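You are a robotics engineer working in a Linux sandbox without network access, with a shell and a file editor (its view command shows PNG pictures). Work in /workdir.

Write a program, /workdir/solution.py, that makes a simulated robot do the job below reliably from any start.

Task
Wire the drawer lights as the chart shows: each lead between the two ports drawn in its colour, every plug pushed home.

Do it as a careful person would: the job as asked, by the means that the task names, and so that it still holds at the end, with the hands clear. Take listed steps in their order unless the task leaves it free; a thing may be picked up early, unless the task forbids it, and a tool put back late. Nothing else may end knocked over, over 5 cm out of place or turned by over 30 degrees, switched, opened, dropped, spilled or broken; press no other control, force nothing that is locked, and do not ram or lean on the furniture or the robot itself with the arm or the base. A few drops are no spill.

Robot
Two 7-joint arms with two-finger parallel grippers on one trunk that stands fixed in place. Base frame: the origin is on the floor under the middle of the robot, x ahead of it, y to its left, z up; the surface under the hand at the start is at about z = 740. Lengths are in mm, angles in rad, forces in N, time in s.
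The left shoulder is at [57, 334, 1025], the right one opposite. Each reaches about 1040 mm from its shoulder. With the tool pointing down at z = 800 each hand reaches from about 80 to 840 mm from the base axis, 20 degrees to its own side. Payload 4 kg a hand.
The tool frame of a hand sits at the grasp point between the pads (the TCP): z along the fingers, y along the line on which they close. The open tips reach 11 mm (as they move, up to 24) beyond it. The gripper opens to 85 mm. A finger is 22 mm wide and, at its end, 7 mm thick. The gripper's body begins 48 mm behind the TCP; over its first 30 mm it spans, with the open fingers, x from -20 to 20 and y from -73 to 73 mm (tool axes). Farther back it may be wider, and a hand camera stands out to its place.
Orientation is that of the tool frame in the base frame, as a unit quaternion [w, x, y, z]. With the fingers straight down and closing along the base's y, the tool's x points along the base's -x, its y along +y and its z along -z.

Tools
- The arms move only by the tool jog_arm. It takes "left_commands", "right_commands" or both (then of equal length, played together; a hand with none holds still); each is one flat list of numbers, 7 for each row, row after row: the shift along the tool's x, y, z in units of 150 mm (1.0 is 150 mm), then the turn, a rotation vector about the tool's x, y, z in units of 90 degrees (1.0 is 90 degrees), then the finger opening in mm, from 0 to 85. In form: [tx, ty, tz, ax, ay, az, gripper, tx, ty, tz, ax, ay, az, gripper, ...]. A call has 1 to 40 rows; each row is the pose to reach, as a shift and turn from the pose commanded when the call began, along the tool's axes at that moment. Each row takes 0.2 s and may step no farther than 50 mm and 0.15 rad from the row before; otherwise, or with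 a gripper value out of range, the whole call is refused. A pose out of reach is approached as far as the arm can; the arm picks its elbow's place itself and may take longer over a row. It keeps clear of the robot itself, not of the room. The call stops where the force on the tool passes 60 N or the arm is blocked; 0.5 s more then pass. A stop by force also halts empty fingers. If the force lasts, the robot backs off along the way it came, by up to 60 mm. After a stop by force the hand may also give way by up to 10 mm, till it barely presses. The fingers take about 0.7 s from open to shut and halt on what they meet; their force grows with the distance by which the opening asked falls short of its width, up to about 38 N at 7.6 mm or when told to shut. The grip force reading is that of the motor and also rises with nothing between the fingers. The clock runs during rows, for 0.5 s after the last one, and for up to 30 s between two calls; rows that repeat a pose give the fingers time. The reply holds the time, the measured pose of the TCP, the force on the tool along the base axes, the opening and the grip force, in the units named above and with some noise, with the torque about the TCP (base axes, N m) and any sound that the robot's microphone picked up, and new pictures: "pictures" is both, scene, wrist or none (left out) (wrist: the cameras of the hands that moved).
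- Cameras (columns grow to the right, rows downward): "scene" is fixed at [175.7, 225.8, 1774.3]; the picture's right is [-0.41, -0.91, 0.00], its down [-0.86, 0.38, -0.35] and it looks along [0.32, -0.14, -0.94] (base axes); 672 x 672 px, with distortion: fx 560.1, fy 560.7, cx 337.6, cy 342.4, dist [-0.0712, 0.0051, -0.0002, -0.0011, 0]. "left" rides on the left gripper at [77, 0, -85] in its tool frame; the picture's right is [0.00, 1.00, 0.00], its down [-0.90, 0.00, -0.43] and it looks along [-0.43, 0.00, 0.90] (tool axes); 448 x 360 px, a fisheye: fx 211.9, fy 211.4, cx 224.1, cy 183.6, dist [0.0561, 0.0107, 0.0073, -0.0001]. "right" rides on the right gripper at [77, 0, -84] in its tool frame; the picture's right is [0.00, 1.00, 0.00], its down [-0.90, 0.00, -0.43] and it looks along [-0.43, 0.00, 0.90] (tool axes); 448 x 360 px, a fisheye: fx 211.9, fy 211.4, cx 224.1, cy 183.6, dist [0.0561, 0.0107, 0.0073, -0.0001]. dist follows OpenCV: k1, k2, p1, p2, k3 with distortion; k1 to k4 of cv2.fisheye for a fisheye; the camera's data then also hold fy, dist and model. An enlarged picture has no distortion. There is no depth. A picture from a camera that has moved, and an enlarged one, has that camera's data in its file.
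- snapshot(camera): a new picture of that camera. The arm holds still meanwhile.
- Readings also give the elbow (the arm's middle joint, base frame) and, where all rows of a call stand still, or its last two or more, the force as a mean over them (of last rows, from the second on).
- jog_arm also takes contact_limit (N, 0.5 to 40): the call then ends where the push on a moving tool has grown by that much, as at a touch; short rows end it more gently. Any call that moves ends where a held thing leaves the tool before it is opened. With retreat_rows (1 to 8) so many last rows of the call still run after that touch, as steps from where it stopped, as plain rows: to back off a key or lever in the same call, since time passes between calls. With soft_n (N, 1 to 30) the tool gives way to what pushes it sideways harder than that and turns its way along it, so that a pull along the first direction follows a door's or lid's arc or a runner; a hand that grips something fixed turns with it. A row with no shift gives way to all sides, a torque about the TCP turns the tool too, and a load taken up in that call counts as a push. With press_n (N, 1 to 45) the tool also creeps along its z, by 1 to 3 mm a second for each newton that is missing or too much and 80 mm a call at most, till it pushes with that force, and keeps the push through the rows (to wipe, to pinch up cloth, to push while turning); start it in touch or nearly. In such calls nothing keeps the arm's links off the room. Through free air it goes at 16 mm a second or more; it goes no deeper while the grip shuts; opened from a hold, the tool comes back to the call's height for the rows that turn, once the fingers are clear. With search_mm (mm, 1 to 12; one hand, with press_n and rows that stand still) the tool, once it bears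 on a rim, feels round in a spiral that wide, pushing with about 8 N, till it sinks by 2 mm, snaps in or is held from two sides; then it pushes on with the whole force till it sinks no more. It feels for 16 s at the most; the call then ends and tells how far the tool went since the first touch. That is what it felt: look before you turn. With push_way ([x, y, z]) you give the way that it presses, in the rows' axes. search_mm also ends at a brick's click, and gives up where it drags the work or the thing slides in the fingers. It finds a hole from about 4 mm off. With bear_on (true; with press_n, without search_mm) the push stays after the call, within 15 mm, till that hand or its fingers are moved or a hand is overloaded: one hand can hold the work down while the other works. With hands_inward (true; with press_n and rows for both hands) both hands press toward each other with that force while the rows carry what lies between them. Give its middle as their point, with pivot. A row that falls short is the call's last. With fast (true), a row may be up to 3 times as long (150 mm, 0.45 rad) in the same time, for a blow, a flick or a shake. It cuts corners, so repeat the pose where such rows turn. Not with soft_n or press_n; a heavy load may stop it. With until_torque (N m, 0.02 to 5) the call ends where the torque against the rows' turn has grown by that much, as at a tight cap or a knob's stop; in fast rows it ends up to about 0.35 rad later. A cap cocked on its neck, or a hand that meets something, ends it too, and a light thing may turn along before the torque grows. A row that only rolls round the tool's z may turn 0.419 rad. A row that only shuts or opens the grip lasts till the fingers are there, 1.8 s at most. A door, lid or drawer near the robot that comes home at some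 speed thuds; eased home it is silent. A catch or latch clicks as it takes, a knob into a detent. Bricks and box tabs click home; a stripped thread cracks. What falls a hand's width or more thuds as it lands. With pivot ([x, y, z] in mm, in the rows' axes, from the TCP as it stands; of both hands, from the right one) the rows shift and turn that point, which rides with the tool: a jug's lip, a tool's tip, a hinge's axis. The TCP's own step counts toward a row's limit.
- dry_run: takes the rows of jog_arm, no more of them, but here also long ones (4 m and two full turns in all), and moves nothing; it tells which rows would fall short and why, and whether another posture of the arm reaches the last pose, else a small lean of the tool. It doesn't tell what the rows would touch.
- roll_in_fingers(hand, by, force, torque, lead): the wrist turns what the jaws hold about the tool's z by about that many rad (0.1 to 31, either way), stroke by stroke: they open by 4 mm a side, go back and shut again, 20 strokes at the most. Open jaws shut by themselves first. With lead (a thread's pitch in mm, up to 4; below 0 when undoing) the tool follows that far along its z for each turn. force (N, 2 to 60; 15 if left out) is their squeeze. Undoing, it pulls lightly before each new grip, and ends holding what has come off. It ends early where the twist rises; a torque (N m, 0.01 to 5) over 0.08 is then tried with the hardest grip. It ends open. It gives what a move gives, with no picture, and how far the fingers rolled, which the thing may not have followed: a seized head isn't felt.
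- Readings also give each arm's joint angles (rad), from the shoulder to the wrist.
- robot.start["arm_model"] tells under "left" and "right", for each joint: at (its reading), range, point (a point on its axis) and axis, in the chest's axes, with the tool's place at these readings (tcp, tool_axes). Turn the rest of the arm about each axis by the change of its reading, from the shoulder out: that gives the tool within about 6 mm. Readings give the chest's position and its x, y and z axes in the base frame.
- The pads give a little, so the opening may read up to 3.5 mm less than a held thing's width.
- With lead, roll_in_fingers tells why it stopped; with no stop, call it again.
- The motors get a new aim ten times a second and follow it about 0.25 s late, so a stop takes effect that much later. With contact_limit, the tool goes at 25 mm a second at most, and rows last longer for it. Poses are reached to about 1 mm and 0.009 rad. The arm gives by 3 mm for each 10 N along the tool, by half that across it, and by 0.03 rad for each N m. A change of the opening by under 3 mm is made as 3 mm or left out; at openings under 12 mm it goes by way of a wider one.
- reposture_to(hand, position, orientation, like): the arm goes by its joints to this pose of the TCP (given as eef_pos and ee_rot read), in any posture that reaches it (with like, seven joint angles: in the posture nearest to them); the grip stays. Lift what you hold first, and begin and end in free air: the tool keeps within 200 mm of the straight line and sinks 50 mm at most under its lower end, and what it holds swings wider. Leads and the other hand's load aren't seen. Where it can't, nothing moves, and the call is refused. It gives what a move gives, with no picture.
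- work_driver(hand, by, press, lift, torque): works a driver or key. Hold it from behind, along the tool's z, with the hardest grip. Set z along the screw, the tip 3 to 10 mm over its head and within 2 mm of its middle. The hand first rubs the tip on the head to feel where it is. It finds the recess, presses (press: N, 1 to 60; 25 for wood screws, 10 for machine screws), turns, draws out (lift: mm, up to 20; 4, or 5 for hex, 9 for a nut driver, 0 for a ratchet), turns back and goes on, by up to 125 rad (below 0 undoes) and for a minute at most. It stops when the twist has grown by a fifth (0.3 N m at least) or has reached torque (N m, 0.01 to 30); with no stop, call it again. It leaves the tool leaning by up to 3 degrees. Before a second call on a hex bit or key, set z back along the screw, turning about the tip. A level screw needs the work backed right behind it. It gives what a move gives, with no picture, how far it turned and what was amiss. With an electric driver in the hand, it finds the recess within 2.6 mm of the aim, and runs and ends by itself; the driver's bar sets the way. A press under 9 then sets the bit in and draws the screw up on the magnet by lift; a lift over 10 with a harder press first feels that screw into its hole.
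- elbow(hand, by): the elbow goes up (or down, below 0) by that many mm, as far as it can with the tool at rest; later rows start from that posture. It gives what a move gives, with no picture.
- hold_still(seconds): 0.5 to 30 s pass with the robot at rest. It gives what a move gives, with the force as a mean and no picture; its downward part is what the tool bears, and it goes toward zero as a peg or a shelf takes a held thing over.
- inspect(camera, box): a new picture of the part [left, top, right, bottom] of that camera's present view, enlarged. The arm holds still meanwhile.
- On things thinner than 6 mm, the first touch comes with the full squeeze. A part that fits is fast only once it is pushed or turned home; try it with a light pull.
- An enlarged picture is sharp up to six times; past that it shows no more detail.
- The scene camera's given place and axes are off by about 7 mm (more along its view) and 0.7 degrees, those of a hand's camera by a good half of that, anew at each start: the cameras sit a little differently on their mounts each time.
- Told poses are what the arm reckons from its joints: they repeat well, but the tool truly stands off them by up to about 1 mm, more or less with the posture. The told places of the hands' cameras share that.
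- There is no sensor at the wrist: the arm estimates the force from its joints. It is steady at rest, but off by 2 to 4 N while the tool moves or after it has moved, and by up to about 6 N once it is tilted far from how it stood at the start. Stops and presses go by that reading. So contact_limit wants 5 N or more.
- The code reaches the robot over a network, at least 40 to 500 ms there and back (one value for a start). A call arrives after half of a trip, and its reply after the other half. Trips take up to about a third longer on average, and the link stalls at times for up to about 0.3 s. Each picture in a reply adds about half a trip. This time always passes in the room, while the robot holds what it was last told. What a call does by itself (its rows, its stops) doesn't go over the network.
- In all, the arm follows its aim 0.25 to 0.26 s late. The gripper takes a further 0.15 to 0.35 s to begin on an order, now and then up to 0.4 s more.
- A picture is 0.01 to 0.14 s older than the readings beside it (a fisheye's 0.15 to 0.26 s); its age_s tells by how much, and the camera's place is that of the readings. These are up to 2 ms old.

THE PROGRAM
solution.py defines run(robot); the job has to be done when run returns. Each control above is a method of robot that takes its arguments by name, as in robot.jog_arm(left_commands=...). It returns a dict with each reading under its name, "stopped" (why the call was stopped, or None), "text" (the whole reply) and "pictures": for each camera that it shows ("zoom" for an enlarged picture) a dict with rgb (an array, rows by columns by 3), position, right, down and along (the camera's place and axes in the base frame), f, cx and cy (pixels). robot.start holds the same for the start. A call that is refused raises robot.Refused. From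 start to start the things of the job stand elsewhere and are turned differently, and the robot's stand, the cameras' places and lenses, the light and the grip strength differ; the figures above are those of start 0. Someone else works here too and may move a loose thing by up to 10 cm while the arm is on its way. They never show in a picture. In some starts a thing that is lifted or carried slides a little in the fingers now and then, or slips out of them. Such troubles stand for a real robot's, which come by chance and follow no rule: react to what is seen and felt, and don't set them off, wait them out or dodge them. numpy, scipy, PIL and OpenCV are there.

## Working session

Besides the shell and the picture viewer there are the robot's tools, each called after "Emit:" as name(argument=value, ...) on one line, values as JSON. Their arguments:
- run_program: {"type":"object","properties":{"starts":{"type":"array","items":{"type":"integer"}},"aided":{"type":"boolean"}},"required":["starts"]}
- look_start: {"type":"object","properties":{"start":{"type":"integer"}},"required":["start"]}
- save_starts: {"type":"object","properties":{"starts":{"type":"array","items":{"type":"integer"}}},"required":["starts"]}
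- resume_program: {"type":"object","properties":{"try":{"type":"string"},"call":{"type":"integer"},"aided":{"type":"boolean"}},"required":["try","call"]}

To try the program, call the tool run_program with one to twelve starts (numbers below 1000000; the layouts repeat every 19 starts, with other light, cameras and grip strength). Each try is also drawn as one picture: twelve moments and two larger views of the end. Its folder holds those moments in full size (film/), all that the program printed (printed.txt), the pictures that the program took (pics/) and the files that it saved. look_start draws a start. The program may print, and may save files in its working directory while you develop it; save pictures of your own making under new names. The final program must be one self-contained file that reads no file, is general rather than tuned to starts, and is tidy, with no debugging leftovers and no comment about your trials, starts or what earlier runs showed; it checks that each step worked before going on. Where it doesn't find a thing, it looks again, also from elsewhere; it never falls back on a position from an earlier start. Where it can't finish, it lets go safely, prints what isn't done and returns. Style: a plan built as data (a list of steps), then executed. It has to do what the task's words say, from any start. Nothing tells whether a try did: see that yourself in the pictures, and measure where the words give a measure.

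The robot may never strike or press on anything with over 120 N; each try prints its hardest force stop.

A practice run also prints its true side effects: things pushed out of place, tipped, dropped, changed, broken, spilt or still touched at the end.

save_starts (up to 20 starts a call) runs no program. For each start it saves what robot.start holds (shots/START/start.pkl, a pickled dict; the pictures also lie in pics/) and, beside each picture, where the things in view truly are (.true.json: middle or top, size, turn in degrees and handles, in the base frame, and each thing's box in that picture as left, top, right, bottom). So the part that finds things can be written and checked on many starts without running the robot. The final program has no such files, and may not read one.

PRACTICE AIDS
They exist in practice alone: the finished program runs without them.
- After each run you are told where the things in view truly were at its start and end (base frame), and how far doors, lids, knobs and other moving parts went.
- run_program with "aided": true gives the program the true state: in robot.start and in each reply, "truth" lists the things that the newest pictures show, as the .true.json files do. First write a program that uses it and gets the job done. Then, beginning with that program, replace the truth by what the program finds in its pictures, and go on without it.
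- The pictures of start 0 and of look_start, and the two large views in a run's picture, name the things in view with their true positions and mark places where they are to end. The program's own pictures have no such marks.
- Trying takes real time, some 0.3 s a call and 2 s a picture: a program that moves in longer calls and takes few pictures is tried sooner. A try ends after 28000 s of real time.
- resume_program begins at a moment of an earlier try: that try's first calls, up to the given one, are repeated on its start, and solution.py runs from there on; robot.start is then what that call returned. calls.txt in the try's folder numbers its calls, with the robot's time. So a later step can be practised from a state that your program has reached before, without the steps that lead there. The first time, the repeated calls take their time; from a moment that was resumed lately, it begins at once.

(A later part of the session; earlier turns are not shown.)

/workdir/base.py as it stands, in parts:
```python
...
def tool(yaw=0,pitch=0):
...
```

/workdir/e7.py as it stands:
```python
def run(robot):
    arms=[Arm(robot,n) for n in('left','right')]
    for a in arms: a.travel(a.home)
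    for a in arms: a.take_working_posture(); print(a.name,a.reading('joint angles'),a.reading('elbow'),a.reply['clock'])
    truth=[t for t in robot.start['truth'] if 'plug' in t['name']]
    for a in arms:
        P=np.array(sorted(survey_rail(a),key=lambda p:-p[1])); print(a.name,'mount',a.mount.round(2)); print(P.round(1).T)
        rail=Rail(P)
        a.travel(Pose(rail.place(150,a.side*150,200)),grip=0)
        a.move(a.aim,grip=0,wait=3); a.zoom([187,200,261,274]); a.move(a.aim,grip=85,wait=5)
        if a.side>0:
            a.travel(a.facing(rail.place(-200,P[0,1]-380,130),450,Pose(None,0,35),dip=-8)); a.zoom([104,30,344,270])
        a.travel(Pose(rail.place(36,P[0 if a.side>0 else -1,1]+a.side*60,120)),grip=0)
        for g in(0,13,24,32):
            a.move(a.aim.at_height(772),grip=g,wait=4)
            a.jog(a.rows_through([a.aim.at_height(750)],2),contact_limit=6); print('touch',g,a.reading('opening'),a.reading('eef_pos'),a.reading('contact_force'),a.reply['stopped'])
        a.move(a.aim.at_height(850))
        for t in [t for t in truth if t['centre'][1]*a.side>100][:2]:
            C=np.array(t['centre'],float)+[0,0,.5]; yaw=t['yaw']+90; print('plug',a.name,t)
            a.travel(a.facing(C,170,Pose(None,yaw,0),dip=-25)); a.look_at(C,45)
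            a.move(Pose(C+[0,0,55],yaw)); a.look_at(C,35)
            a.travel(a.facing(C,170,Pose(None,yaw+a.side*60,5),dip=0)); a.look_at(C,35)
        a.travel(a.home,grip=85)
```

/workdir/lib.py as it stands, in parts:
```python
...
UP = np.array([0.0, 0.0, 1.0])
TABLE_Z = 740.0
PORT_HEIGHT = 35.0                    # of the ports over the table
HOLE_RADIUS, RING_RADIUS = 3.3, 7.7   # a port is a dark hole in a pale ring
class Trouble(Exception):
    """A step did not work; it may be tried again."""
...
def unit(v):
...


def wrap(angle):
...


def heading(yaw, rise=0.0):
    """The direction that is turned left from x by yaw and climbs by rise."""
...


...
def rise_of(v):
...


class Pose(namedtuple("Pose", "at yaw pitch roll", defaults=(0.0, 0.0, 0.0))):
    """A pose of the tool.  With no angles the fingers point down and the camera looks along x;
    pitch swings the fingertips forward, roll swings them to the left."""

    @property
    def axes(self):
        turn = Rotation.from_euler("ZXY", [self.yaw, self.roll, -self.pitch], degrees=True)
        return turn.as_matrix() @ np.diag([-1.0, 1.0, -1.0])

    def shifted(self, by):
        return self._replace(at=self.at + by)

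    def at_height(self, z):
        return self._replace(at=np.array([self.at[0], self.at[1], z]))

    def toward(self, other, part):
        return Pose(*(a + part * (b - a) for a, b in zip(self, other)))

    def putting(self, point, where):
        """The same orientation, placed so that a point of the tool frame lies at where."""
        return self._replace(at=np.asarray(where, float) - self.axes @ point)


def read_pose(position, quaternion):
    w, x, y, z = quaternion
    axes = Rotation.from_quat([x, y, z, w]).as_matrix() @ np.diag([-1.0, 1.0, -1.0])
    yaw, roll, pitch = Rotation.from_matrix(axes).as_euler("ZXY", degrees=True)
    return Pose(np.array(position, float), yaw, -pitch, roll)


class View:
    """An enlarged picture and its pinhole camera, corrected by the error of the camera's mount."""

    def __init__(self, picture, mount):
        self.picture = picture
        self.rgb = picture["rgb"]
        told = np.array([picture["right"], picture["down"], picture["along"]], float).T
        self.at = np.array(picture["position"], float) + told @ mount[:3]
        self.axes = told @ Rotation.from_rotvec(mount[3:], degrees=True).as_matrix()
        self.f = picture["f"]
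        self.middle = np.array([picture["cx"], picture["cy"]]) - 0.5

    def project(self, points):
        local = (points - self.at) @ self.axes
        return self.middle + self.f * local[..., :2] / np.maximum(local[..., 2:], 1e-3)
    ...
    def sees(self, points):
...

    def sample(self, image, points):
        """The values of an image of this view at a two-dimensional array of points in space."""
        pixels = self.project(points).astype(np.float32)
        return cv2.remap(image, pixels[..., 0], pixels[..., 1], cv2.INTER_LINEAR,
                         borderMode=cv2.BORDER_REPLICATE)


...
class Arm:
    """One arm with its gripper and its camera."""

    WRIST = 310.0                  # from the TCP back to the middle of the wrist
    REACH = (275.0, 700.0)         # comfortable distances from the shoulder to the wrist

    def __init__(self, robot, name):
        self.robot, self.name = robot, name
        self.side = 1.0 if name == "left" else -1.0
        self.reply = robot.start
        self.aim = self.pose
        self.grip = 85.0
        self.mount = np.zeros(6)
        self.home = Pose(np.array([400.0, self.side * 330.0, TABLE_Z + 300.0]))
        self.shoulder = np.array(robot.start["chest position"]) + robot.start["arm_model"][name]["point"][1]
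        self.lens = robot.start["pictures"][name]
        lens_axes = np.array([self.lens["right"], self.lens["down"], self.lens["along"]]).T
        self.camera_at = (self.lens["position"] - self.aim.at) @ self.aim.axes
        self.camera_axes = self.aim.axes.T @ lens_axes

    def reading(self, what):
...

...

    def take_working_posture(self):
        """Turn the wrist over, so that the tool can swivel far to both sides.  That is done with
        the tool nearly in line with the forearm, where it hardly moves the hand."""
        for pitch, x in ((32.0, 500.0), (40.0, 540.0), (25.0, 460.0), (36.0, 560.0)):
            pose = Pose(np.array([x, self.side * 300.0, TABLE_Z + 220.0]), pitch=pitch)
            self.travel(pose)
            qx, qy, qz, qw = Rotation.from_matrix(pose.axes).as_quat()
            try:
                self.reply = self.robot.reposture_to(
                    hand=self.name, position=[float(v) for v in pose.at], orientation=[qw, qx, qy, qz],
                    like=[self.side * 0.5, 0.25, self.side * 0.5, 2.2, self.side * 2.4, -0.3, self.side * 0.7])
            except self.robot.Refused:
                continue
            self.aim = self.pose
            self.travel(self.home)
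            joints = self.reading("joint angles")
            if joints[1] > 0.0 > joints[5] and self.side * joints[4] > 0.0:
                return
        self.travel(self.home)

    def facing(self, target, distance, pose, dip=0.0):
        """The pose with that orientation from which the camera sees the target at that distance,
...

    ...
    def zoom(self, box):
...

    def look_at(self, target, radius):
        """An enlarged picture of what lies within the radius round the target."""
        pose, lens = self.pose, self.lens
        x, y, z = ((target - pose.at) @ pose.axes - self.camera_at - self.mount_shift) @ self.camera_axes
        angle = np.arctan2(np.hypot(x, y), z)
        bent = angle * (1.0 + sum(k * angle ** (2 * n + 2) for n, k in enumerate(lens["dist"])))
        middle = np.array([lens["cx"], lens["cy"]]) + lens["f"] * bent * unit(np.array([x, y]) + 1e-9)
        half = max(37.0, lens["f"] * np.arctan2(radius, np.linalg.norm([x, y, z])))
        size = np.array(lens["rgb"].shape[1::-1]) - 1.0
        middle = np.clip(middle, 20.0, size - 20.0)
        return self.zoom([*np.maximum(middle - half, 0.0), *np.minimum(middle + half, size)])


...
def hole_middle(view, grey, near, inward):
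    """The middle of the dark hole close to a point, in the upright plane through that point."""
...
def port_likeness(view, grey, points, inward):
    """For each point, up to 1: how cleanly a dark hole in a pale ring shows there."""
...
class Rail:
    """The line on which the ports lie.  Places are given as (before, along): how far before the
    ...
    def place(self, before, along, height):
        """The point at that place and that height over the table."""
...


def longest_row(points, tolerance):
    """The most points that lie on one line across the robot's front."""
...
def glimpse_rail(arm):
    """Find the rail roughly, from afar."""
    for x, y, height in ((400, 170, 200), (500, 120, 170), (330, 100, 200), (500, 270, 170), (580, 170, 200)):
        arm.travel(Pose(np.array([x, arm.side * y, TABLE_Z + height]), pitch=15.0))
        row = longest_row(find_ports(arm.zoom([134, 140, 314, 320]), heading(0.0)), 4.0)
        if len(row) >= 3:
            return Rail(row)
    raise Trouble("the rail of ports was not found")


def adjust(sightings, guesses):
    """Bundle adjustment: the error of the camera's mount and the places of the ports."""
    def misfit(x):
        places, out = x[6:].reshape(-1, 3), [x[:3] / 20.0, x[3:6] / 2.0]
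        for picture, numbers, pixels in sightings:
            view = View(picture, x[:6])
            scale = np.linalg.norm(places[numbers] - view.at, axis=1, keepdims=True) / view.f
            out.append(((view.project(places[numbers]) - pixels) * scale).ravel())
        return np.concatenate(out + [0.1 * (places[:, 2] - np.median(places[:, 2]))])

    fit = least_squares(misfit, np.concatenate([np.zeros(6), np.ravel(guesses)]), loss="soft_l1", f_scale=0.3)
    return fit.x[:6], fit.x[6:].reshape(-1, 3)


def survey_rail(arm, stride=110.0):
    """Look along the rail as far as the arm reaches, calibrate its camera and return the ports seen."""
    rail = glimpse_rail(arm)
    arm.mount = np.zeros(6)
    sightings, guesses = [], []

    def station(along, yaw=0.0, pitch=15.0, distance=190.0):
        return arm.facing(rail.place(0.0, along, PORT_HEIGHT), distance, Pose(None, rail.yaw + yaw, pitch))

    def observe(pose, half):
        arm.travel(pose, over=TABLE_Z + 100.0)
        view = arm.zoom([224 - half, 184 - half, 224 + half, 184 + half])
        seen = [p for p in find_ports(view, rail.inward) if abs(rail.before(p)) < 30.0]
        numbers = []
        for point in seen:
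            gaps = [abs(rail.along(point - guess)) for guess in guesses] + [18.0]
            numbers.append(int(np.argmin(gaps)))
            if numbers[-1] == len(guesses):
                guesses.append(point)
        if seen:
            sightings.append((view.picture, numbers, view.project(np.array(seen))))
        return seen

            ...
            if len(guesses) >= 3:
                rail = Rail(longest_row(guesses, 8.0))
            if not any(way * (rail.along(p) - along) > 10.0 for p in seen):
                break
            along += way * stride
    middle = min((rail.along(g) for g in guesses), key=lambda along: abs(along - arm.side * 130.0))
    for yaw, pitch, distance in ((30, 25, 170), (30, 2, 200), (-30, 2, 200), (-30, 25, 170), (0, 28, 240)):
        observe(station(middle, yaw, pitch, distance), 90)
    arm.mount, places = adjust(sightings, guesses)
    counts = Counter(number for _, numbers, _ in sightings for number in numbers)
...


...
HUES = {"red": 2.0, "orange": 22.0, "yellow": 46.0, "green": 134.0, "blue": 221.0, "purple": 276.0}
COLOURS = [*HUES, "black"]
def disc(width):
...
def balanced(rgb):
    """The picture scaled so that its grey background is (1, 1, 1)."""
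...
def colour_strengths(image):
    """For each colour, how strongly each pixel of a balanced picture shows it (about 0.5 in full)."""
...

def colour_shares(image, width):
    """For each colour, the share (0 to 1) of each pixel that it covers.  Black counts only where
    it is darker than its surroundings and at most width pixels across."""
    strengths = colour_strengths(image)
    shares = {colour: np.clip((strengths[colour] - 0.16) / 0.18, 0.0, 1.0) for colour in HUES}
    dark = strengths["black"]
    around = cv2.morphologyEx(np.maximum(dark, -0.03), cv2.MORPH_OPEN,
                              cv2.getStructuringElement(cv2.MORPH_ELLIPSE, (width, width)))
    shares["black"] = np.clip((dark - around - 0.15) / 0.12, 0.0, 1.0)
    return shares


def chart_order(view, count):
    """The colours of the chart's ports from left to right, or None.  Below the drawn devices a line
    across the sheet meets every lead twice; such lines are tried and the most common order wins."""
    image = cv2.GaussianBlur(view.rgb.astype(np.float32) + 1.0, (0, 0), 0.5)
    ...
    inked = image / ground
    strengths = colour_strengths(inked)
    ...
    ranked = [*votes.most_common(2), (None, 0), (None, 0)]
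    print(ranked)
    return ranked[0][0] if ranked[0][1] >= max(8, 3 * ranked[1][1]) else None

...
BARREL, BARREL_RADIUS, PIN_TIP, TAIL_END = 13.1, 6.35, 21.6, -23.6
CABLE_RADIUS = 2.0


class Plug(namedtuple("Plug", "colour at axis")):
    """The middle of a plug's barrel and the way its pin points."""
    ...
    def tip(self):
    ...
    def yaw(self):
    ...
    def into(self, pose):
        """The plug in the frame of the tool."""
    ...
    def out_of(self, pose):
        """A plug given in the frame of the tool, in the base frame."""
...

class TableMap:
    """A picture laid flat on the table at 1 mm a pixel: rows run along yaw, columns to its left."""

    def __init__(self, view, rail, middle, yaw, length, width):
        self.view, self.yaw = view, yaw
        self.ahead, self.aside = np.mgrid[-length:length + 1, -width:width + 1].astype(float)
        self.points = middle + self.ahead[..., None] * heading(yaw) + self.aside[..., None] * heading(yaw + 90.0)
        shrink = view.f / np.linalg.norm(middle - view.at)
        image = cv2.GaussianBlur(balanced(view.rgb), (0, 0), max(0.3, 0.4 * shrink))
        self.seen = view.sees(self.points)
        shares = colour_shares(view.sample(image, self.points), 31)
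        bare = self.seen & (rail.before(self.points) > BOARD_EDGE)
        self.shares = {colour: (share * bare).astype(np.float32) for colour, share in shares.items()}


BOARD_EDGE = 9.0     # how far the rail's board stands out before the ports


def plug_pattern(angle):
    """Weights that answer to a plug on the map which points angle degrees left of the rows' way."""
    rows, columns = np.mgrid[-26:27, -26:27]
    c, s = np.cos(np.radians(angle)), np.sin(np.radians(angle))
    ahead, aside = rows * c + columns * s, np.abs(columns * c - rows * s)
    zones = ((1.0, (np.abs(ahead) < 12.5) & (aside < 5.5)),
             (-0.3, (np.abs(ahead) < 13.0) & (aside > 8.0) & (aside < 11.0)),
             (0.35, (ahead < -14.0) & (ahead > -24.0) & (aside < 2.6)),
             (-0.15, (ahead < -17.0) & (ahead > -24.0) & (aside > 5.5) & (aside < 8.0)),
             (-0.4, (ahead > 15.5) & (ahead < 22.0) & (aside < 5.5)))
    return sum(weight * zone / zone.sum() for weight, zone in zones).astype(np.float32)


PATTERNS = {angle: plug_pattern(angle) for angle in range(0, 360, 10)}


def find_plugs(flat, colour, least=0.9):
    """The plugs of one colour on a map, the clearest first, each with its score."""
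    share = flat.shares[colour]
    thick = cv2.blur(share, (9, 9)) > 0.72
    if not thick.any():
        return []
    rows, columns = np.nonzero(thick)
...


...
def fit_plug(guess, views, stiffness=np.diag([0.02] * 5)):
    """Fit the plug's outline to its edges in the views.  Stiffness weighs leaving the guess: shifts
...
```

```bash
cd /workdir && python - <<'E'
import re
def sub(f,a,b):
    s=open(f).read(); assert a in s,(f,a); open(f,'w').write(s.replace(a,b))
sub('src/d_colour.py','    print(ranked)\n','')
sub('src/a_head.py','PORT_HEIGHT = 35.0 ','PORT_HEIGHT = 34.0 ')
sub('src/a_head.py','''    def sample(self''','''    def sees_past_fingers(self, points):
        local = (points - self.at) @ self.axes
        return self.sees(points) & (local[..., 1] < 0.09 * local[..., 2])

    def sample(self''')
s=open('src/b_arm.py').read()
i=s.index('    @property\n    def pose'); j=s.index('    def take_working_posture')
s=s[:i]+'''    @property
    def pose(self):
        pose = read_pose(self.reading("eef_pos"), self.reading("ee_rot"))
        return pose._replace(yaw=self.aim.yaw + wrap(pose.yaw - self.aim.yaw))

    def overreach(self, pose):
        """By how far a pose lies outside the arm's comfortable reach."""
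        span = np.linalg.norm(pose.at - self.WRIST * pose.axes[:, 2] - self.shoulder)
        return max(0.0, self.REACH[0] - span, span - self.REACH[1])

    def commands(self, poses):
        """The rows for these poses.  They count from the pose last commanded."""
        axes, rows = self.aim.axes, []
        for pose in poses:
            turn = Rotation.from_matrix(axes.T @ pose.axes).as_rotvec(degrees=True)
            rows += [*((pose.at - self.aim.at) @ axes / 150.0), *(turn / 90.0), self.grip]
        return {f"{self.name}_commands": [float(value) for value in rows]}

    def rows_through(self, stations, step, turn_step=8.0):
        rows, last = [], self.aim
        for pose in stations:
            turn = sum(abs(a - b) for a, b in zip(last[1:], pose[1:]))
            count = int(np.ceil(max(np.linalg.norm(pose.at - last.at) / step, turn / turn_step, 1)))
            rows += [last.toward(pose, (k + 1) / count) for k in range(count)]
            last = pose
        return rows

    def can_reach(self, *stations):
        reply = self.robot.dry_run(**self.commands(self.rows_through(stations, 150.0, 45.0)))
        return "fall short" not in reply["text"]

    def jog(self, poses, **options):
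        """Run these rows and tell whether they ran to their end."""
        for first in range(0, len(poses), 40):
            rows = poses[first:first + 40]
            self.reply = self.robot.jog_arm(**self.commands(rows), **options)
            self.aim = rows[-1]
            if self.reply["stopped"]:
                self.aim = rows[len(rows) // 2]
                self.aim = self.pose
                return False
        return True

    def move(self, *stations, step=45.0, grip=None, wait=1, **options):
        """Go through the stations and make sure that the last one is reached."""
        self.grip = self.grip if grip is None else grip
        if not self.jog(self.rows_through(stations, step) + [stations[-1]] * wait, **options):
            raise Trouble(f"the {self.name} arm was stopped: {self.reply['stopped']}")
        pose = self.pose
        off = Rotation.from_matrix(pose.axes.T @ self.aim.axes).magnitude()
        if np.linalg.norm(pose.at - self.aim.at) > 4.0 or off > 0.04:
            self.aim = pose
            raise Trouble(f"the {self.name} arm fell short of {np.round(stations[-1].at)}")
        self.aim = self.aim.toward(pose, 0.3)

    def settle(self, pose, point=np.zeros(3), **options):
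        """Move to a pose and trim it, until this point of the tool is where it should be."""
        for _ in range(3):
            self.move(pose, **options)
            self.aim = self.pose
            if np.linalg.norm(self.aim.at - pose.at + (self.aim.axes - pose.axes) @ point) < 0.45:
                return

    def set_grip(self, opening):
        self.grip = opening
        self.jog([self.aim] * 3)
        return self.reading("opening")

    def route(self, pose, over=TABLE_Z + 120.0):
        """The stations on the way to a pose, over the things on the table."""
        if np.linalg.norm((pose.at - self.aim.at)[:2]) < 15.0 and abs(pose.yaw - self.aim.yaw) < 15.0:
            return [pose]
        return [end.at_height(over) for end in (self.aim, pose) if end.at[2] < over] + [pose]

    def travel(self, pose, over=TABLE_Z + 120.0, grip=None):
        self.move(*self.route(pose, over), grip=grip)

    def park(self):
        if np.linalg.norm(self.aim.at - self.home.at) > 10.0:
            self.travel(self.home)

'''+s[j:]
s=s.replace('''        self.aim = self.pose
        self.grip = 85.0''','''        self.aim = read_pose(self.reading("eef_pos"), self.reading("ee_rot"))
        self.grip = 85.0''').replace('REACH = (275.0, 700.0)','REACH = (265.0, 700.0)')
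s=s.replace('''    def look_at(self''','''    def zoom_ahead(self, left, top, right, bottom):
        """An enlarged picture of a box whose sides are given from the middle of the lens."""
        x, y = self.lens["cx"], self.lens["cy"]
        return self.zoom([x + left, max(y + top, 0.0), x + right, y + bottom])

    def look_at(self''')
open('src/b_arm.py','w').write(s)

sub('src/c_ports.py','arm.zoom([134, 140, 314, 320])','arm.zoom_ahead(-90, -44, 90, 136)')
sub('src/c_ports.py','arm.zoom([224 - half, 184 - half, 224 + half, 184 + half])','arm.zoom_ahead(-half, -half, half, half)')
sub('src/c_ports.py','def adjust(sightings, guesses):','def adjust(sightings, guesses, port_z=None):')
sub('src/c_ports.py','''        return np.concatenate(out + [0.1 * (places[:, 2] - np.median(places[:, 2]))])''','''        return np.concatenate(out + [0.3 * (places[:, 2] - (port_z or np.median(places[:, 2])))])''')
s=open('src/c_ports.py').read()
i=s.index('    arm.mount, places = adjust')
s=s[:i]+'''    return sightings, guesses


def calibrate(arm, sightings, guesses, port_z=None):
    """Set the arm's camera right and return the ports that it saw more than once."""
    arm.mount, places = adjust(sightings, guesses, port_z)
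    counts = Counter(number for _, numbers, _ in sightings for number in numbers)
    ports = longest_row([place for number, place in enumerate(places) if counts[number] > 1], 3.0)
    if len(ports) < 3:
        raise Trouble(f"the {arm.name} camera saw too few ports")
    return ports
'''
s=s.replace('''"""Look along the rail as far as the arm reaches, calibrate its camera and return the ports seen."""''','''"""Look along the rail as far as the arm reaches.  Returns the sightings and the ports' rough places."""''')
open('src/c_ports.py','w').write(s)

s=open('src/d_colour.py').read()
i=s.index('def colour_shares'); j=s.index('def chart_order')
s=s[:i]+'''def colour_shares(image, width):
    """For each colour, the share (0 to 1) of each pixel that it covers.  Black counts only where
    it is darker than its surroundings and at most width pixels across."""
    strengths, shares = colour_strengths(image), {}
    for colour in HUES:
        strong = strengths[colour][strengths[colour] > 0.2]
        full = max(np.percentile(strong, 85), 0.36) if len(strong) > 50 else 0.5
        shares[colour] = np.clip((strengths[colour] / full - 0.45) / 0.3, 0.0, 1.0)
    dark = strengths["black"]
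    around = cv2.morphologyEx(np.maximum(dark, -0.03), cv2.MORPH_OPEN, disc(width))
    shares["black"] = np.clip((dark - around - 0.17) / 0.1, 0.0, 1.0)
    return shares


'''+s[j:]
open('src/d_colour.py','w').write(s)

s=open('src/e_plugs.py').read()
i=s.index('class TableMap'); j=s.index('def plug_pattern')
s=s[:i]+'''class TableMap:
    """A picture laid flat on the table at 1 mm a pixel: rows run along yaw, columns to its left."""

    def __init__(self, view, rail, middle, yaw, length, width):
        self.view, self.yaw = view, yaw
        ahead, aside = np.mgrid[-length:length + 1, -width:width + 1].astype(float)
        self.points = middle + ahead[..., None] * heading(yaw) + aside[..., None] * heading(yaw + 90.0)
        shrink = view.f / np.linalg.norm(middle - view.at)
        image = cv2.GaussianBlur(balanced(view.rgb), (0, 0), max(0.3, 0.3 * shrink))
        self.seen = view.sees_past_fingers(self.points)
        before = rail.before(self.points)
        bare = self.seen & (before > BOARD_EDGE) & (before < TABLE_DEPTH)
        flat = np.where(bare[..., None], view.sample(image, self.points), np.float32(1.0))
        self.shares = {colour: share.astype(np.float32) for colour, share in colour_shares(flat, 31).items()}

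    def shows(self, point, margin=18.0):
        return bool(self.view.sees_past_fingers(point + margin * np.array([heading(a) for a in range(0, 360, 45)])).all())

    def near(self, plug):
        """For each pixel, how far it lies ahead of the plug's middle and how far beside its axis."""
        offset = self.points - plug.at
        return offset @ heading(plug.yaw), np.abs(offset @ heading(plug.yaw + 90.0))

    def cables_round(self, plug):
        """The share of each pixel that is covered by cables and plugs other than this plug."""
        ahead, aside = self.near(plug)
        itself = ((np.abs(ahead) < BARREL + 3.0) & (aside < BARREL_RADIUS + 2.0)
                  | (ahead > -50.0) & (ahead < PIN_TIP + 2.0) & (aside < 6.0))
        return np.max([share * ~itself if colour in (plug.colour, "black") else share
                       for colour, share in self.shares.items()], axis=0)

    def clutter(self, plug):
        """The area of cable that lies over the plug's barrel and the area under the fingers that take it."""
        ahead, aside = self.near(plug)
        cables = self.cables_round(plug)
        over = cables[(ahead > -17.0) & (ahead < 12.0) & (aside < BARREL_RADIUS - 0.5)].sum()
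        return float(over), float(cables[(ahead > -17.0) & (ahead < 11.0) & (aside < 19.0)].sum())


'''+s[j:]
s=s.replace('CABLE_RADIUS = 2.0\n','''CABLE_RADIUS = 2.0
BOARD_EDGE, TABLE_DEPTH = 10.0, 335.0    # before the ports: the rail's board ends, the table ends
''')
s=s.replace('''    thick = cv2.blur(share, (9, 9)) > 0.72''','''    thick = cv2.blur(share, (9, 9)) > 0.6''')
open('src/e_plugs.py','w').write(s)
E
cat > src/f_hand.py <<'E'

# ---------------------------------------------------------------- handling one plug

FINGERTIP = 24.0          # how far the nearly shut fingers reach beyond the TCP
NARROW = 20.0             # the opening with which the fingers go round a plug
GRIP_BACK = 3.0           # the fingers take the barrel this far behind its middle
CARRY_HEIGHT = 60.0       # of a carried plug over the table
PIN = PIN_TIP - BARREL
IN_HAND = np.diag([1.0, 0.5, 4.0, 20.0, 10.0])

Grasp = namedtuple("Grasp", "arm yaw pitch roll")


def grasp_pose(plug, grasp, table, clearance=1.3):
    """The pose that takes a plug from above, the fingertips this far over the table."""
    pose = Pose(None, grasp.yaw + wrap(plug.yaw - grasp.yaw), grasp.pitch)
    corner = 11.0 * np.sin(np.radians(abs(grasp.pitch)))
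    tip_z = max(table + clearance + corner, plug.at[2] - 6.0)
    spot = plug.at - GRIP_BACK * heading(plug.yaw)
    return pose.putting(np.array([0.0, 0.0, FINGERTIP]), np.array([spot[0], spot[1], tip_z]))


def measure_loose(grasp, guess, rail):
    """Look at a loose plug from above, from two places.  Returns it and a map of its surroundings."""
    arm = grasp.arm
    above = grasp_pose(guess, grasp, rail.table).shifted(100.0 * UP)
    sides = [above.shifted(way * heading(guess.yaw + 90.0)) for way in (55.0, -55.0)]
    arm.travel(min(sides, key=lambda pose: arm.overreach(pose) + 0.01 * abs(pose.at[1] - arm.shoulder[1] / 2.0)), grip=NARROW)
    first = arm.look_at(guess.at, 62.0)
    flat = TableMap(first, rail, guess.at, guess.yaw, 70, 70)
    found = [plug for plug, _ in find_plugs(flat, guess.colour, 0.8) if np.linalg.norm(plug.at - guess.at) < 25.0]
    if not found:
        raise Trouble(f"no {guess.colour} plug lies where it was seen")
    plug, quality = fit_plug(found[0], [first], np.diag([0.02, 0.02, 20.0, 0.02, 10.0]))
    print('  first', plug.at.round(1), round(plug.yaw, 1), round(quality, 2), 'guess', guess.at.round(), round(guess.yaw))  # dev
    if abs(wrap(plug.yaw - guess.yaw)) > 40.0 or quality < 0.4:
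        raise Trouble(f"the {guess.colour} plug does not lie as it seemed")
    arm.move(grasp_pose(plug, grasp, rail.table).shifted(48.0 * UP))
    plug, quality = fit_plug(plug, [first, arm.look_at(plug.at, 36.0)], np.diag([0.02, 0.02, 0.1, 0.02, 0.2]))
    print('  plug', plug.at.round(1), round(plug.yaw, 1), round(rise_of(plug.axis), 1), round(quality, 2), np.round(flat.clutter(plug)))  # dev
    if quality < 0.45 or not -2.0 < plug.at[2] - rail.table - BARREL_RADIUS < 25.0:
        raise Trouble(f"the {guess.colour} plug could not be measured")
    return plug, TableMap(first, rail, plug.at, plug.yaw, 70, 70)


def landing_place(flat, plug, rail):
    """How far ahead of their grip the fingers should come down, to comb a cable off the barrel."""
    ahead, aside = flat.near(plug)
    cables = flat.cables_round(plug)

    def cost(shift):
        under = np.abs(ahead + GRIP_BACK - shift) < 13.0
        cramped = rail.before(plug.at + shift * plug.axis) < 30.0
        return (3.0 * cables[under & (aside < 10.0)].sum() + cables[under & (aside < 19.0)].sum()
                + 0.5 * abs(shift) + 30.0 * (shift < 0.0) + 1000.0 * cramped)

    return min(np.arange(-45.0, 40.0, 3.0), key=cost)


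def pick(grasp, guess, rail):
    """Take a plug from the table and lift it.  Returns the plug in the frame of the tool."""
    arm = grasp.arm
    plug, flat = measure_loose(grasp, guess, rail)
    over, beside = flat.clutter(plug)
    pose = grasp_pose(plug, grasp, rail.table, 1.3 if beside < 12.0 else 4.3)
    forward = heading(plug.yaw)
    shift = landing_place(flat, plug, rail) if over > 8.0 else 0.0
    print('  grasp z', pose.at[2].round(1), 'shift', shift)  # dev
    landing = pose.shifted(shift * forward)
    arm.settle(landing.shifted(20.0 * UP), np.array([0.0, 0.0, FINGERTIP]))
    arm.move(landing, step=3.0, contact_limit=9.0)
    if shift:
        arm.move(*([pose.shifted(12.0 * forward)] if shift < 0.0 else []), pose, step=4.0, contact_limit=9.0)
    held = plug.into(arm.pose)
    opening = arm.set_grip(0.0)
    print('  opening', opening, 'held', held.at.round(1), held.axis.round(3), (arm.pose.at - pose.at).round(1))  # dev
    if not 11.0 < opening < 14.5:
        arm.set_grip(NARROW + 4.0)
        raise Trouble(f"the fingers shut to {opening:.0f} mm, not on the {plug.colour} plug alone")
    held = Plug(plug.colour, held.at * [1.0, 0.0, 1.0], unit(held.axis * [1.0, 0.0, 1.0]))
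    back = pose.shifted(2.0 * UP - (15.0 if over > 8.0 else 0.0) * forward)
    arm.move(back, back.shifted((rail.table + CARRY_HEIGHT - plug.at[2]) * UP), step=5.0, contact_limit=10.0)
    return measure_held(arm, held, arm.look_at(held.out_of(arm.pose).at, 36.0))


def measure_held(arm, held, view):
    """The plug in the frame of the tool, as this picture shows it."""
    plug, quality = fit_plug(held.out_of(arm.pose), [view], IN_HAND)
    now = plug.into(arm.pose)
    print('  in hand', now.at.round(1), now.axis.round(3), 'tip', now.tip.round(1), round(quality, 2), arm.reading('opening'))  # dev
    if quality < 0.3 or arm.reading("opening") < 10.0 or np.linalg.norm((now.tip - held.tip)[[0, 2]]) > 3.0:
        raise Trouble(f"the {held.colour} plug has shifted in the fingers")
    return now


def level_pose(held, yaw, roll):
    """The orientation in which the held plug lies level and points along yaw."""
    return Pose(None, yaw, float(np.degrees(np.arcsin(held.axis[2]))), roll)


def carry(arm, held, pose, rail):
    """Take the held plug to above a pose, slowly, and stop if its lead snags."""
    rise = rail.table + CARRY_HEIGHT - held.out_of(pose).at[2]
    arm.move(pose.shifted(rise * UP), step=20.0, contact_limit=12.0)


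def aim_at_port(arm, held, port, pose, rail):
    """Hold the plug before the port and look at both.  Returns the plug and the port as seen."""
    arm.move(pose.putting(held.tip, port - 12.0 * rail.inward), step=5.0, contact_limit=12.0)
    view = arm.look_at(port - 25.0 * rail.inward, 42.0)
    held = measure_held(arm, held, view)
    grey = cv2.GaussianBlur(view.rgb.astype(np.float32).mean(axis=2), (0, 0), 0.8)
    hole = hole_middle(view, grey, port, rail.inward)
    print('  hole off', (hole - port).round(2), port_likeness(view, grey, hole[None], rail.inward).round(2))  # dev
    return held, hole if np.linalg.norm(hole - port) < 2.5 else port


def push_in(arm, held, hole, pose, rail):
    """Push the plug at the hole, harder only while its pin is inside.  Tells whether it snapped home."""
    def at_depth(depth):
        return pose.putting(held.tip, hole + depth * rail.inward)

    arm.settle(at_depth(-3.0), held.tip, step=4.0, contact_limit=12.0)
    for force in (12.0, 25.0, 40.0):
        arm.jog(arm.rows_through([at_depth(PIN + 2.0 + 0.16 * force)], 1.0), contact_limit=force)
        depth = (held.out_of(arm.pose).tip - hole) @ rail.inward
        print('  push', force, 'depth', (held.out_of(arm.pose).tip - hole).round(1), arm.reading('contact_force'), 'snap' in arm.reply['text'], bool(arm.reply['stopped']))  # dev
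        arm.move(arm.pose)
        if "snap" in arm.robot_heard:
            return True
        if depth < 2.5:
            break
    return False


def insert(grasp, held, port, rail):
    """Carry the held plug to its port, push it home and let it go."""
    arm = grasp.arm
    pose = level_pose(held, rail.yaw, grasp.roll)
    carry(arm, held, pose.putting(held.tip, port - 25.0 * rail.inward), rail)
    for aside, up in ((0.0, 0.0), (0.0, 1.5), (0.0, -1.5), (1.3, 0.0), (-1.3, 0.0)):
        held, hole = aim_at_port(arm, held, port, pose, rail)
        pose = level_pose(held, rail.yaw, grasp.roll)
        arm.robot_heard = ""
        if push_in(arm, held, hole + aside * rail.leftward + up * UP, pose, rail):
            arm.set_grip(NARROW + 2.0)
            arm.move(arm.aim.shifted(-50.0 * arm.aim.axes[:, 2]), step=10.0)
            return
        arm.move(arm.aim.shifted(-12.0 * rail.inward), step=3.0)
    raise Trouble(f"the {held.colour} plug did not go into its port")


def is_home(arm, colour, port, rail):
    """Whether a picture shows a plug of that colour in the port, its barrel against the face."""
    home = Plug(colour, port - BARREL * rail.inward, rail.inward)
    plug, quality = fit_plug(home, [arm.look_at(home.at, 36.0)], np.diag([0.02, 0.5, 30.0, 5.0, 30.0]))
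    print('  home?', colour, (plug.at - home.at).round(1), round(quality, 2))  # dev
    return quality > 0.4 and (home.at - plug.at) @ rail.inward < 2.0


def put_down(arm, rail):
    """Lower what the fingers hold onto the table, clear of the rail, let it go and rise."""
    pose = arm.pose
    pose = pose.shifted(-max(0.0, 70.0 - rail.before(pose.at)) * rail.inward)
    arm.jog(arm.rows_through([pose, pose._replace(roll=0.0)], 4.0), contact_limit=25.0)
    arm.jog(arm.rows_through([arm.aim.at_height(rail.table + FINGERTIP + 3.0)], 3.0), contact_limit=6.0)
    arm.set_grip(NARROW + 4.0)
    arm.move(arm.aim.at_height(rail.table + 100.0), step=15.0)
E
sed -i 's/arm.robot_heard/arm.heard/' src/f_hand.py
python - <<'E'
def sub(f,a,b):
    s=open(f).read(); assert a in s,(f,a); open(f,'w').write(s.replace(a,b))
sub('/workdir/src/b_arm.py','''            self.aim = rows[-1]
''','''            self.heard += "".join(line for line in self.reply["text"].splitlines() if line.startswith("heard"))
            self.aim = rows[-1]
''')
sub('/workdir/src/b_arm.py','''        self.grip = 85.0
''','''        self.grip = 85.0
        self.heard = ""
''')
E
cat > src/g_job.py <<'E'

# ---------------------------------------------------------------- the job

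Port = namedtuple("Port", "at colour")
Step = namedtuple("Step", "what action arguments tries")


class Job:
    """What is known of the scene, and the actions that the plan's steps name."""

    def __init__(self, robot):
        self.left, self.right = self.arms = [Arm(robot, "left"), Arm(robot, "right")]
        self.rail = None
        self.holes = {}           # arm name: the ports that this arm's camera saw
        self.ports = []           # from left to right
        self.wired = set()        # numbers of the ports that hold their plug
        self.loose = []           # the loose plugs, as last seen
        self.failures = []        # where picking went wrong

    def use(self, arm):
        """Get the other arm out of the way."""
        for other in self.arms:
            if other is not arm:
                other.park()
        return arm

    def arm_for(self, along):
        return self.use(self.left if along > 0.0 else self.right)

    def port_seen_by(self, arm, number):
        at = self.ports[number].at
        return min(self.holes[arm.name] + [at], key=lambda hole: abs(np.linalg.norm(hole - at) - 0.0) - 5.0 * (hole is not at))

    def ready_arms(self):
        for arm in self.arms:
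            arm.travel(arm.home)
        for arm in self.arms:
            arm.take_working_posture()

    def calibrate(self, arm):
        """Find the ports with this arm's camera, and the table's height with its fingertips."""
        sightings = survey_rail(self.use(arm))
        self.rail = Rail(calibrate(arm, *sightings))
        flat = self.look_over(arm.side * 150.0)
        covered = cv2.GaussianBlur(np.max(list(flat.shares.values()), axis=0), (0, 0), 15.0)
        middle = self.rail.place(60.0, arm.side * 150.0, 0.0)
        cost = covered + 1e-4 * np.linalg.norm(flat.points - middle, axis=-1) + (self.rail.before(flat.points) < 45.0)
        spot = Pose(flat.points[np.unravel_index(cost.argmin(), cost.shape)], self.rail.yaw)
        arm.travel(spot.at_height(self.rail.table + FINGERTIP + 12.0), grip=0.0)
        if arm.jog(arm.rows_through([spot.at_height(self.rail.table + FINGERTIP - 10.0)], 1.5), contact_limit=6.0):
            raise Trouble("the table was not felt")
        table = arm.pose.at[2] - FINGERTIP
        arm.move(spot.at_height(table + 120.0), grip=NARROW)
        print(arm.name, 'table seen', self.rail.table.round(1), 'felt', table.round(1), arm.mount.round(2))  # dev
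        if abs(table - self.rail.table) > 6.0:
            raise Trouble("the fingers met something other than the table")
        self.holes[arm.name] = calibrate(arm, *sightings, table + PORT_HEIGHT)
        print(arm.name, 'mount', arm.mount.round(2), np.array(sorted(self.holes[arm.name], key=lambda p: -p[1])).round(1).T)  # dev

    def read_chart(self):
        """Join the ports that the two cameras saw and give each the colour that the chart shows."""
        seen = sorted(self.holes["left"] + self.holes["right"], key=lambda hole: -hole[1])
        gaps = np.nonzero(np.linalg.norm(np.diff(seen, axis=0), axis=1) > 10.0)[0] + 1
        holes = [group.mean(axis=0) for group in np.split(np.array(seen), gaps)]
        self.rail = rail = Rail(holes)
        middle = (rail.along(holes[0]) + rail.along(holes[-1])) / 2.0
        for shift, distance in ((0, 450), (-90, 430), (90, 430), (0, 520), (-170, 480), (170, 480)):
            along = middle + shift
            arm = self.arm_for(along - 120.0)
            arm.travel(arm.facing(rail.place(-200.0, along, 130.0), distance, Pose(None, rail.yaw, 35.0), dip=-8.0), grip=85.0)
            order = chart_order(arm.zoom_ahead(-120, -154, 120, 86), len(holes))
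            if order:
                self.ports = [Port(hole, colour) for hole, colour in zip(holes, order)]
                print('chart', order)  # dev
                return
        raise Trouble(f"no chart with {len(holes)} ports was found")

    def look_over(self, along, before=125.0, height=245.0):
        """Map the table from above and bring the list of loose plugs up to date."""
        arm, rail = self.arm_for(along), self.rail
        pose = Pose(rail.place(before, along, height), rail.yaw)
        while arm.overreach(pose):
            pose = pose.shifted(10.0 * unit((arm.home.at + [60.0, 0.0, 0.0] - pose.at) * [1.0, 1.0, 0.0]))
        arm.travel(pose, grip=NARROW)
        flat = TableMap(arm.zoom_ahead(-110, -184, 110, 36), rail, rail.place(175.0, along, BARREL_RADIUS), rail.yaw, 175, 200)
        self.loose = [plug for plug in self.loose if not flat.shows(plug.at)]
        self.loose += [plug for colour in COLOURS for plug, _ in find_plugs(flat, colour, 1.0) if flat.shows(plug.at)]
        return flat

    def stations(self, shift=0.0):
        """Places along the rail from which the whole table is seen."""
        first, last = (self.rail.along(self.ports[n].at) for n in (0, -1))
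        return np.clip(np.linspace(first - 50.0, last + 50.0, 4) + shift, last - 60.0, first + 40.0)

    def map_leads(self):
        for along in self.stations():
            self.look_over(along)
        print('loose', [(p.colour, *p.at[:2].round().tolist(), round(p.yaw)) for p in self.loose])  # dev

    def ports_of(self, colour):
        return [number for number, port in enumerate(self.ports) if port.colour == colour]

    def lead_order(self):
        """The order in which wired leads come to lie on the fewest plugs that are still loose."""
        def buried(upper, lower):
            left, right = (self.rail.along(self.ports[n].at) for n in self.ports_of(upper))
            return sum(right - 30.0 < self.rail.along(plug.at) < left + 30.0 and self.rail.before(plug.at) < 210.0
                       for plug in self.loose if plug.colour == lower)

        colours = list(dict.fromkeys(port.colour for port in self.ports))
        cost = {pair: buried(*pair) for pair in itertools.permutations(colours, 2)}
        return min(itertools.permutations(colours), key=lambda order: sum(map(cost.get, itertools.combinations(order, 2))))

    def find(self, colour):
        """The loose plugs of a colour and a map that shows them: first where they should be, then everywhere."""
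        rail = self.rail
        known = [rail.along(plug.at) for plug in self.loose if plug.colour == colour]
        tied = [rail.along(self.ports[n].at) for n in self.ports_of(colour) if n in self.wired]
        expected = np.mean(known or tied or [0.0])
        expected = np.clip(expected, tied[0] - 240.0, tied[0] + 240.0) if tied else expected
        looks = [(expected, 125.0, 1.0)]
        for shift, before, least in ((0.0, 125.0, 1.0), (90.0, 70.0, 0.85), (-90.0, 170.0, 0.7)):
            looks += [(along, before, least) for along in sorted(self.stations(shift), key=lambda a: abs(a - expected))]
        for along, before, least in looks:
            flat = self.look_over(along, before)
            found = [(plug, score) for plug, score in find_plugs(flat, colour, least) if flat.shows(plug.at, 14.0)]
            print(' find', colour, round(along), [(*p.at[:2].round().tolist(), round(p.yaw), round(s, 2), *np.round(flat.clutter(p)).tolist()) for p, s in found])  # dev
            found = [(plug, score) for plug, score in found if self.failed_at(plug) < 3]
            if found:
                return found[:3], flat
        raise Trouble(f"no loose {colour} plug was found")

    def failed_at(self, plug):
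        return sum(other.colour == plug.colour and np.linalg.norm(other.at - plug.at) < 10.0 for other in self.failures)

    def ways(self, plug, target):
        """The grasps that take a plug to a target for its tip: (cost, grasp, stations to check)."""
        for arm, pitch, turn in itertools.product(self.arms, (0.0, 6.0, 12.0, -6.0, -12.0), (0.0, 360.0, -360.0)):
            grasp = Grasp(arm, plug.yaw + turn, pitch, 0.0)
            low = grasp_pose(plug, grasp, self.rail.table)
            if abs(grasp.yaw) > 215.0 or arm.overreach(low) or arm.overreach(low.shifted(100.0 * UP)) > 15.0:
                continue
            for roll in -arm.side * np.array([0.0, 8.0, 16.0, 24.0]):
                end = Pose(None, self.rail.yaw, pitch, roll).putting(plug.into(low).tip, target + PIN * self.rail.inward)
                if not arm.overreach(end):
                    cost = 0.8 * abs(pitch) + 0.3 * abs(roll) + 0.1 * max(abs(grasp.yaw) - 70.0, 0.0) - 0.005 * arm.side * end.at[1]
                    yield cost, grasp._replace(roll=roll), [low, low.shifted(55.0 * UP), end.shifted(25.0 * UP), end]
                    break

    def choose(self, colour):
        """The best next move for a lead: a plug, its grasp and its port (None: only nearer to the middle)."""
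        found, flat = self.find(colour)
        rail, options = self.rail, []
        numbers = [n for n in self.ports_of(colour) if n not in self.wired]
        for plug, score in found:
            over, beside = flat.clutter(plug)
            awkward = min(over, 40.0) + 0.1 * min(beside, 100.0) + 25.0 * self.failed_at(plug) + 100.0 * max(1.15 - score, 0.0)
            others = [other for other, _ in found if other is not plug]
            for number in numbers:
                target = self.ports[number].at
                untidy = 0.0
                if others and len(numbers) == 2:
                    on_left = (plug.at - others[0].at) @ heading(plug.yaw + 90.0) > 0.0
                    untidy = 8.0 * (on_left != (number == numbers[0])) + 6.0 * (on_left != (rail.along(target - plug.at) > 0.0))
                options += [(cost + awkward + untidy, plug, grasp, number, path) for cost, grasp, path in self.ways(plug, target)]
            middle = rail.place(150.0, 0.0, PORT_HEIGHT)
            options += [(cost + awkward + 60.0, plug, grasp, None, path) for cost, grasp, path in self.ways(plug, middle)]
        for _, plug, grasp, number, path in sorted(options, key=lambda option: option[0]):
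            arm = self.use(grasp.arm)
            if arm.can_reach(*arm.route(path[0]), *path[1:]):
                return plug, grasp, number
        self.failures += [plug for plug, _ in found]
        raise Trouble(f"the {colour} plug is out of reach")

    def plug_in(self, colour, count):
        """Go on with a lead until so many of its plugs are home."""
        while len(self.wired.intersection(self.ports_of(colour))) < count:
            plug, grasp, number = self.choose(colour)
            print(' take', colour, plug.at.round(), grasp.arm.name, np.round(grasp[1:]), 'port', number, 'clock', grasp.arm.reply['clock'])  # dev
            self.failures.append(plug)
            held = pick(grasp, plug, self.rail)
            self.failures.pop()
            self.loose = [other for other in self.loose if np.linalg.norm(other.at - plug.at) > 10.0]
            if number is None:
                spot = self.rail.place(150.0, 0.0, CARRY_HEIGHT)
                carry(grasp.arm, held, level_pose(held, self.rail.yaw, 0.0).putting(held.at, spot), self.rail)
                put_down(grasp.arm, self.rail)
                self.loose.append(Plug(colour, spot, self.rail.inward))
                raise Trouble("the plug was laid down for a new grasp")
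            insert(grasp, held, self.port_seen_by(grasp.arm, number), self.rail)
            self.wired.add(number)
            is_home(grasp.arm, colour, self.port_seen_by(grasp.arm, number), self.rail)

    def clear_hands(self):
        for arm in self.arms:
            arm.park()

    def recover(self):
        """Put down whatever is held and lift the hands off the work."""
        for arm in self.arms:
            if arm.grip == 0.0 and arm.reading("opening") > 2.0:
                put_down(arm, self.rail)
            elif arm.aim.at[2] < TABLE_Z + 100.0:
                arm.move(arm.aim.at_height(TABLE_Z + 110.0), step=15.0, grip=max(arm.grip, NARROW))


def first_steps(job):
    return [Step("readying the arms", job.ready_arms, (), 2),
            Step("finding the ports with the left hand", job.calibrate, (job.left,), 3),
            Step("finding the ports with the right hand", job.calibrate, (job.right,), 3),
            Step("reading the chart", job.read_chart, (), 2),
            Step("finding the leads", job.map_leads, (), 2)]


def wiring_steps(job):
    steps = [Step(f"plug {count} of the {colour} lead", job.plug_in, (colour, count), 8)
             for colour in job.lead_order() for count in (1, 2)]
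    return steps + [Step("clearing the hands", job.clear_hands, (), 2)]


def execute(job, plan):
    """Run the steps in order, each until it works or its tries are used up.  Returns those not done."""
    undone = []
    for step in plan:
        print('STEP', step.what)  # dev
        for _ in range(step.tries):
            try:
                step.action(*step.arguments)
                break
            except Trouble as trouble:
                print(f"{step.what}: {trouble}")
                job.recover()
        else:
            undone.append(step.what)
    return undone


def run(robot):
    job = Job(robot)
    undone = execute(job, first_steps(job))
    undone = undone or execute(job, wiring_steps(job))
    print("Not done: " + "; ".join(undone) if undone else "All leads are wired.")
E
cat > build.sh <<'E'
cd /workdir; cat src/[a-g]_*.py > lib.py; cat src/[a-g]_*.py $1 dev_rec.py > solution.py; python -c "import ast;ast.parse(open('solution.py').read())"
E
sh build.sh
```

```text
(no output)
```

Emit:
run_program(starts=[0], aided=true)

```text
start 0: the program crashed; ended at 269 s after 170 calls; force stops 0; side effects: none; picture: runs/011_start0/film.png
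truly, at the start (base frame, mm): orange lead middle [429.0, 290.0, 743.0]; orange plug middle [539.0, 273.0, 746.0], turned -116.0 degrees; orange plug middle [518.0, 232.0, 746.0], turned -116.0 degrees; red lead middle [479.0, 410.0, 743.0]; red plug middle [566.0, 477.0, 746.0], turned -64.0 degrees; red plug middle [585.0, 435.0, 746.0], turned -65.0 degrees; yellow lead middle [413.0, 14.0, 743.0]; yellow plug middle [507.0, 68.0, 746.0], turned -72.0 degrees; yellow plug middle [521.0, 25.0, 746.0], turned -72.0 degrees; blue lead middle [365.0, 363.0, 744.0]; blue plug middle [474.0, 354.0, 747.0], turned -106.0 degrees; blue plug middle [459.0, 309.0, 746.0], turned -110.0 degrees; green lead middle [447.0, -219.0, 743.0]; green plug middle [548.0, -178.0, 746.0], turned -80.0 degrees; green plug middle [557.0, -223.0, 746.0], turned -80.0 degrees; purple lead middle [434.0, 154.0, 743.0]
truly, at the end (base frame, mm): orange lead middle [533.0, 528.0, 748.0]; orange plug middle [634.0, 533.0, 746.0], turned -110.0 degrees; orange plug middle [640.0, 525.0, 772.0], turned -92.0 degrees; red lead middle [479.0, 410.0, 743.0]; red plug middle [566.0, 477.0, 746.0], turned -64.0 degrees; red plug middle [585.0, 435.0, 747.0], turned -65.0 degrees; yellow lead middle [413.0, 14.0, 743.0]; yellow plug middle [507.0, 68.0, 746.0], turned -72.0 degrees; yellow plug middle [521.0, 25.0, 746.0], turned -72.0 degrees; blue lead middle [370.0, 368.0, 744.0]; blue plug middle [474.0, 354.0, 747.0], turned -105.0 degrees; blue plug middle [475.0, 340.0, 746.0], turned -99.0 degrees; green lead middle [447.0, -219.0, 743.0]; green plug middle [548.0, -178.0, 746.0], turned -80.0 degrees; green plug middle [557.0, -223.0, 746.0], turned -80.0 degrees; purple lead middle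 [434.0, 154.0, 743.0]
Traceback (most recent call last):
  File "solution.py", line 1082, in execute
    step.action(*step.arguments)
    ~~~~~~~~~~~^^^^^^^^^^^^^^^^^
  File "solution.py", line 1035, in plug_in
    held = pick(grasp, plug, self.rail)
  File "solution.py", line 756, in pick
    arm.settle(landing.shifted(20.0 * UP), np.array([0.0, 0.0, FINGERTIP]))
    ~~~~~~~~~~^^^^^^^^^^^^^^^^^^^^^^^^^^^^^^^^^^^^^^^^^^^^^^^^^^^^^^^^^^^^^
  File "solution.py", line 206, in settle
    self.move(pose, **options)
    ~~~~~~~~~^^^^^^^^^^^^^^^^^
  File "solution.py", line 200, in move
    raise Trouble(f"the {self.name} arm fell short of {np.round(stations[-1].at)}")
<run_path>.Trouble: the left arm fell short of [630. 533. 788.]

During handling of the above exception, another exception occurred:

Traceback (most recent call last):
  File "solution.py", line 1114, in run
    try: _run(rec)
         ~~~~^^^^^
  File "solution.py", line 1095, in run
    undone = undone or execute(job, wiring_steps(job))
                       ~~~~~~~^^^^^^^^^^^^^^^^^^^^^^^^
  File "solution.py", line 1086, in execute
    job.recover()
    ~~~~~~~~~~~^^
  File "solution.py", line 1058, in recover
    arm.move(arm.aim.at_height(TABLE_Z + 110.0), step=15.0, grip=max(arm.grip, NARROW))
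    ~~~~~~~~^^^^^^^^^^^^^^^^^^^^^^^^^^^^^^^^^^^^^^^^^^^^^^^^^^^^^^^^^^^^^^^^^^^^^^^^^^^
  File "solution.py", line 200, in move
    raise Trouble(f"the {self.name} arm fell short of {np.round(stations[-1].at)}")
<run_path>.Trouble: the left arm fell short of [630. 532. 850.]
```

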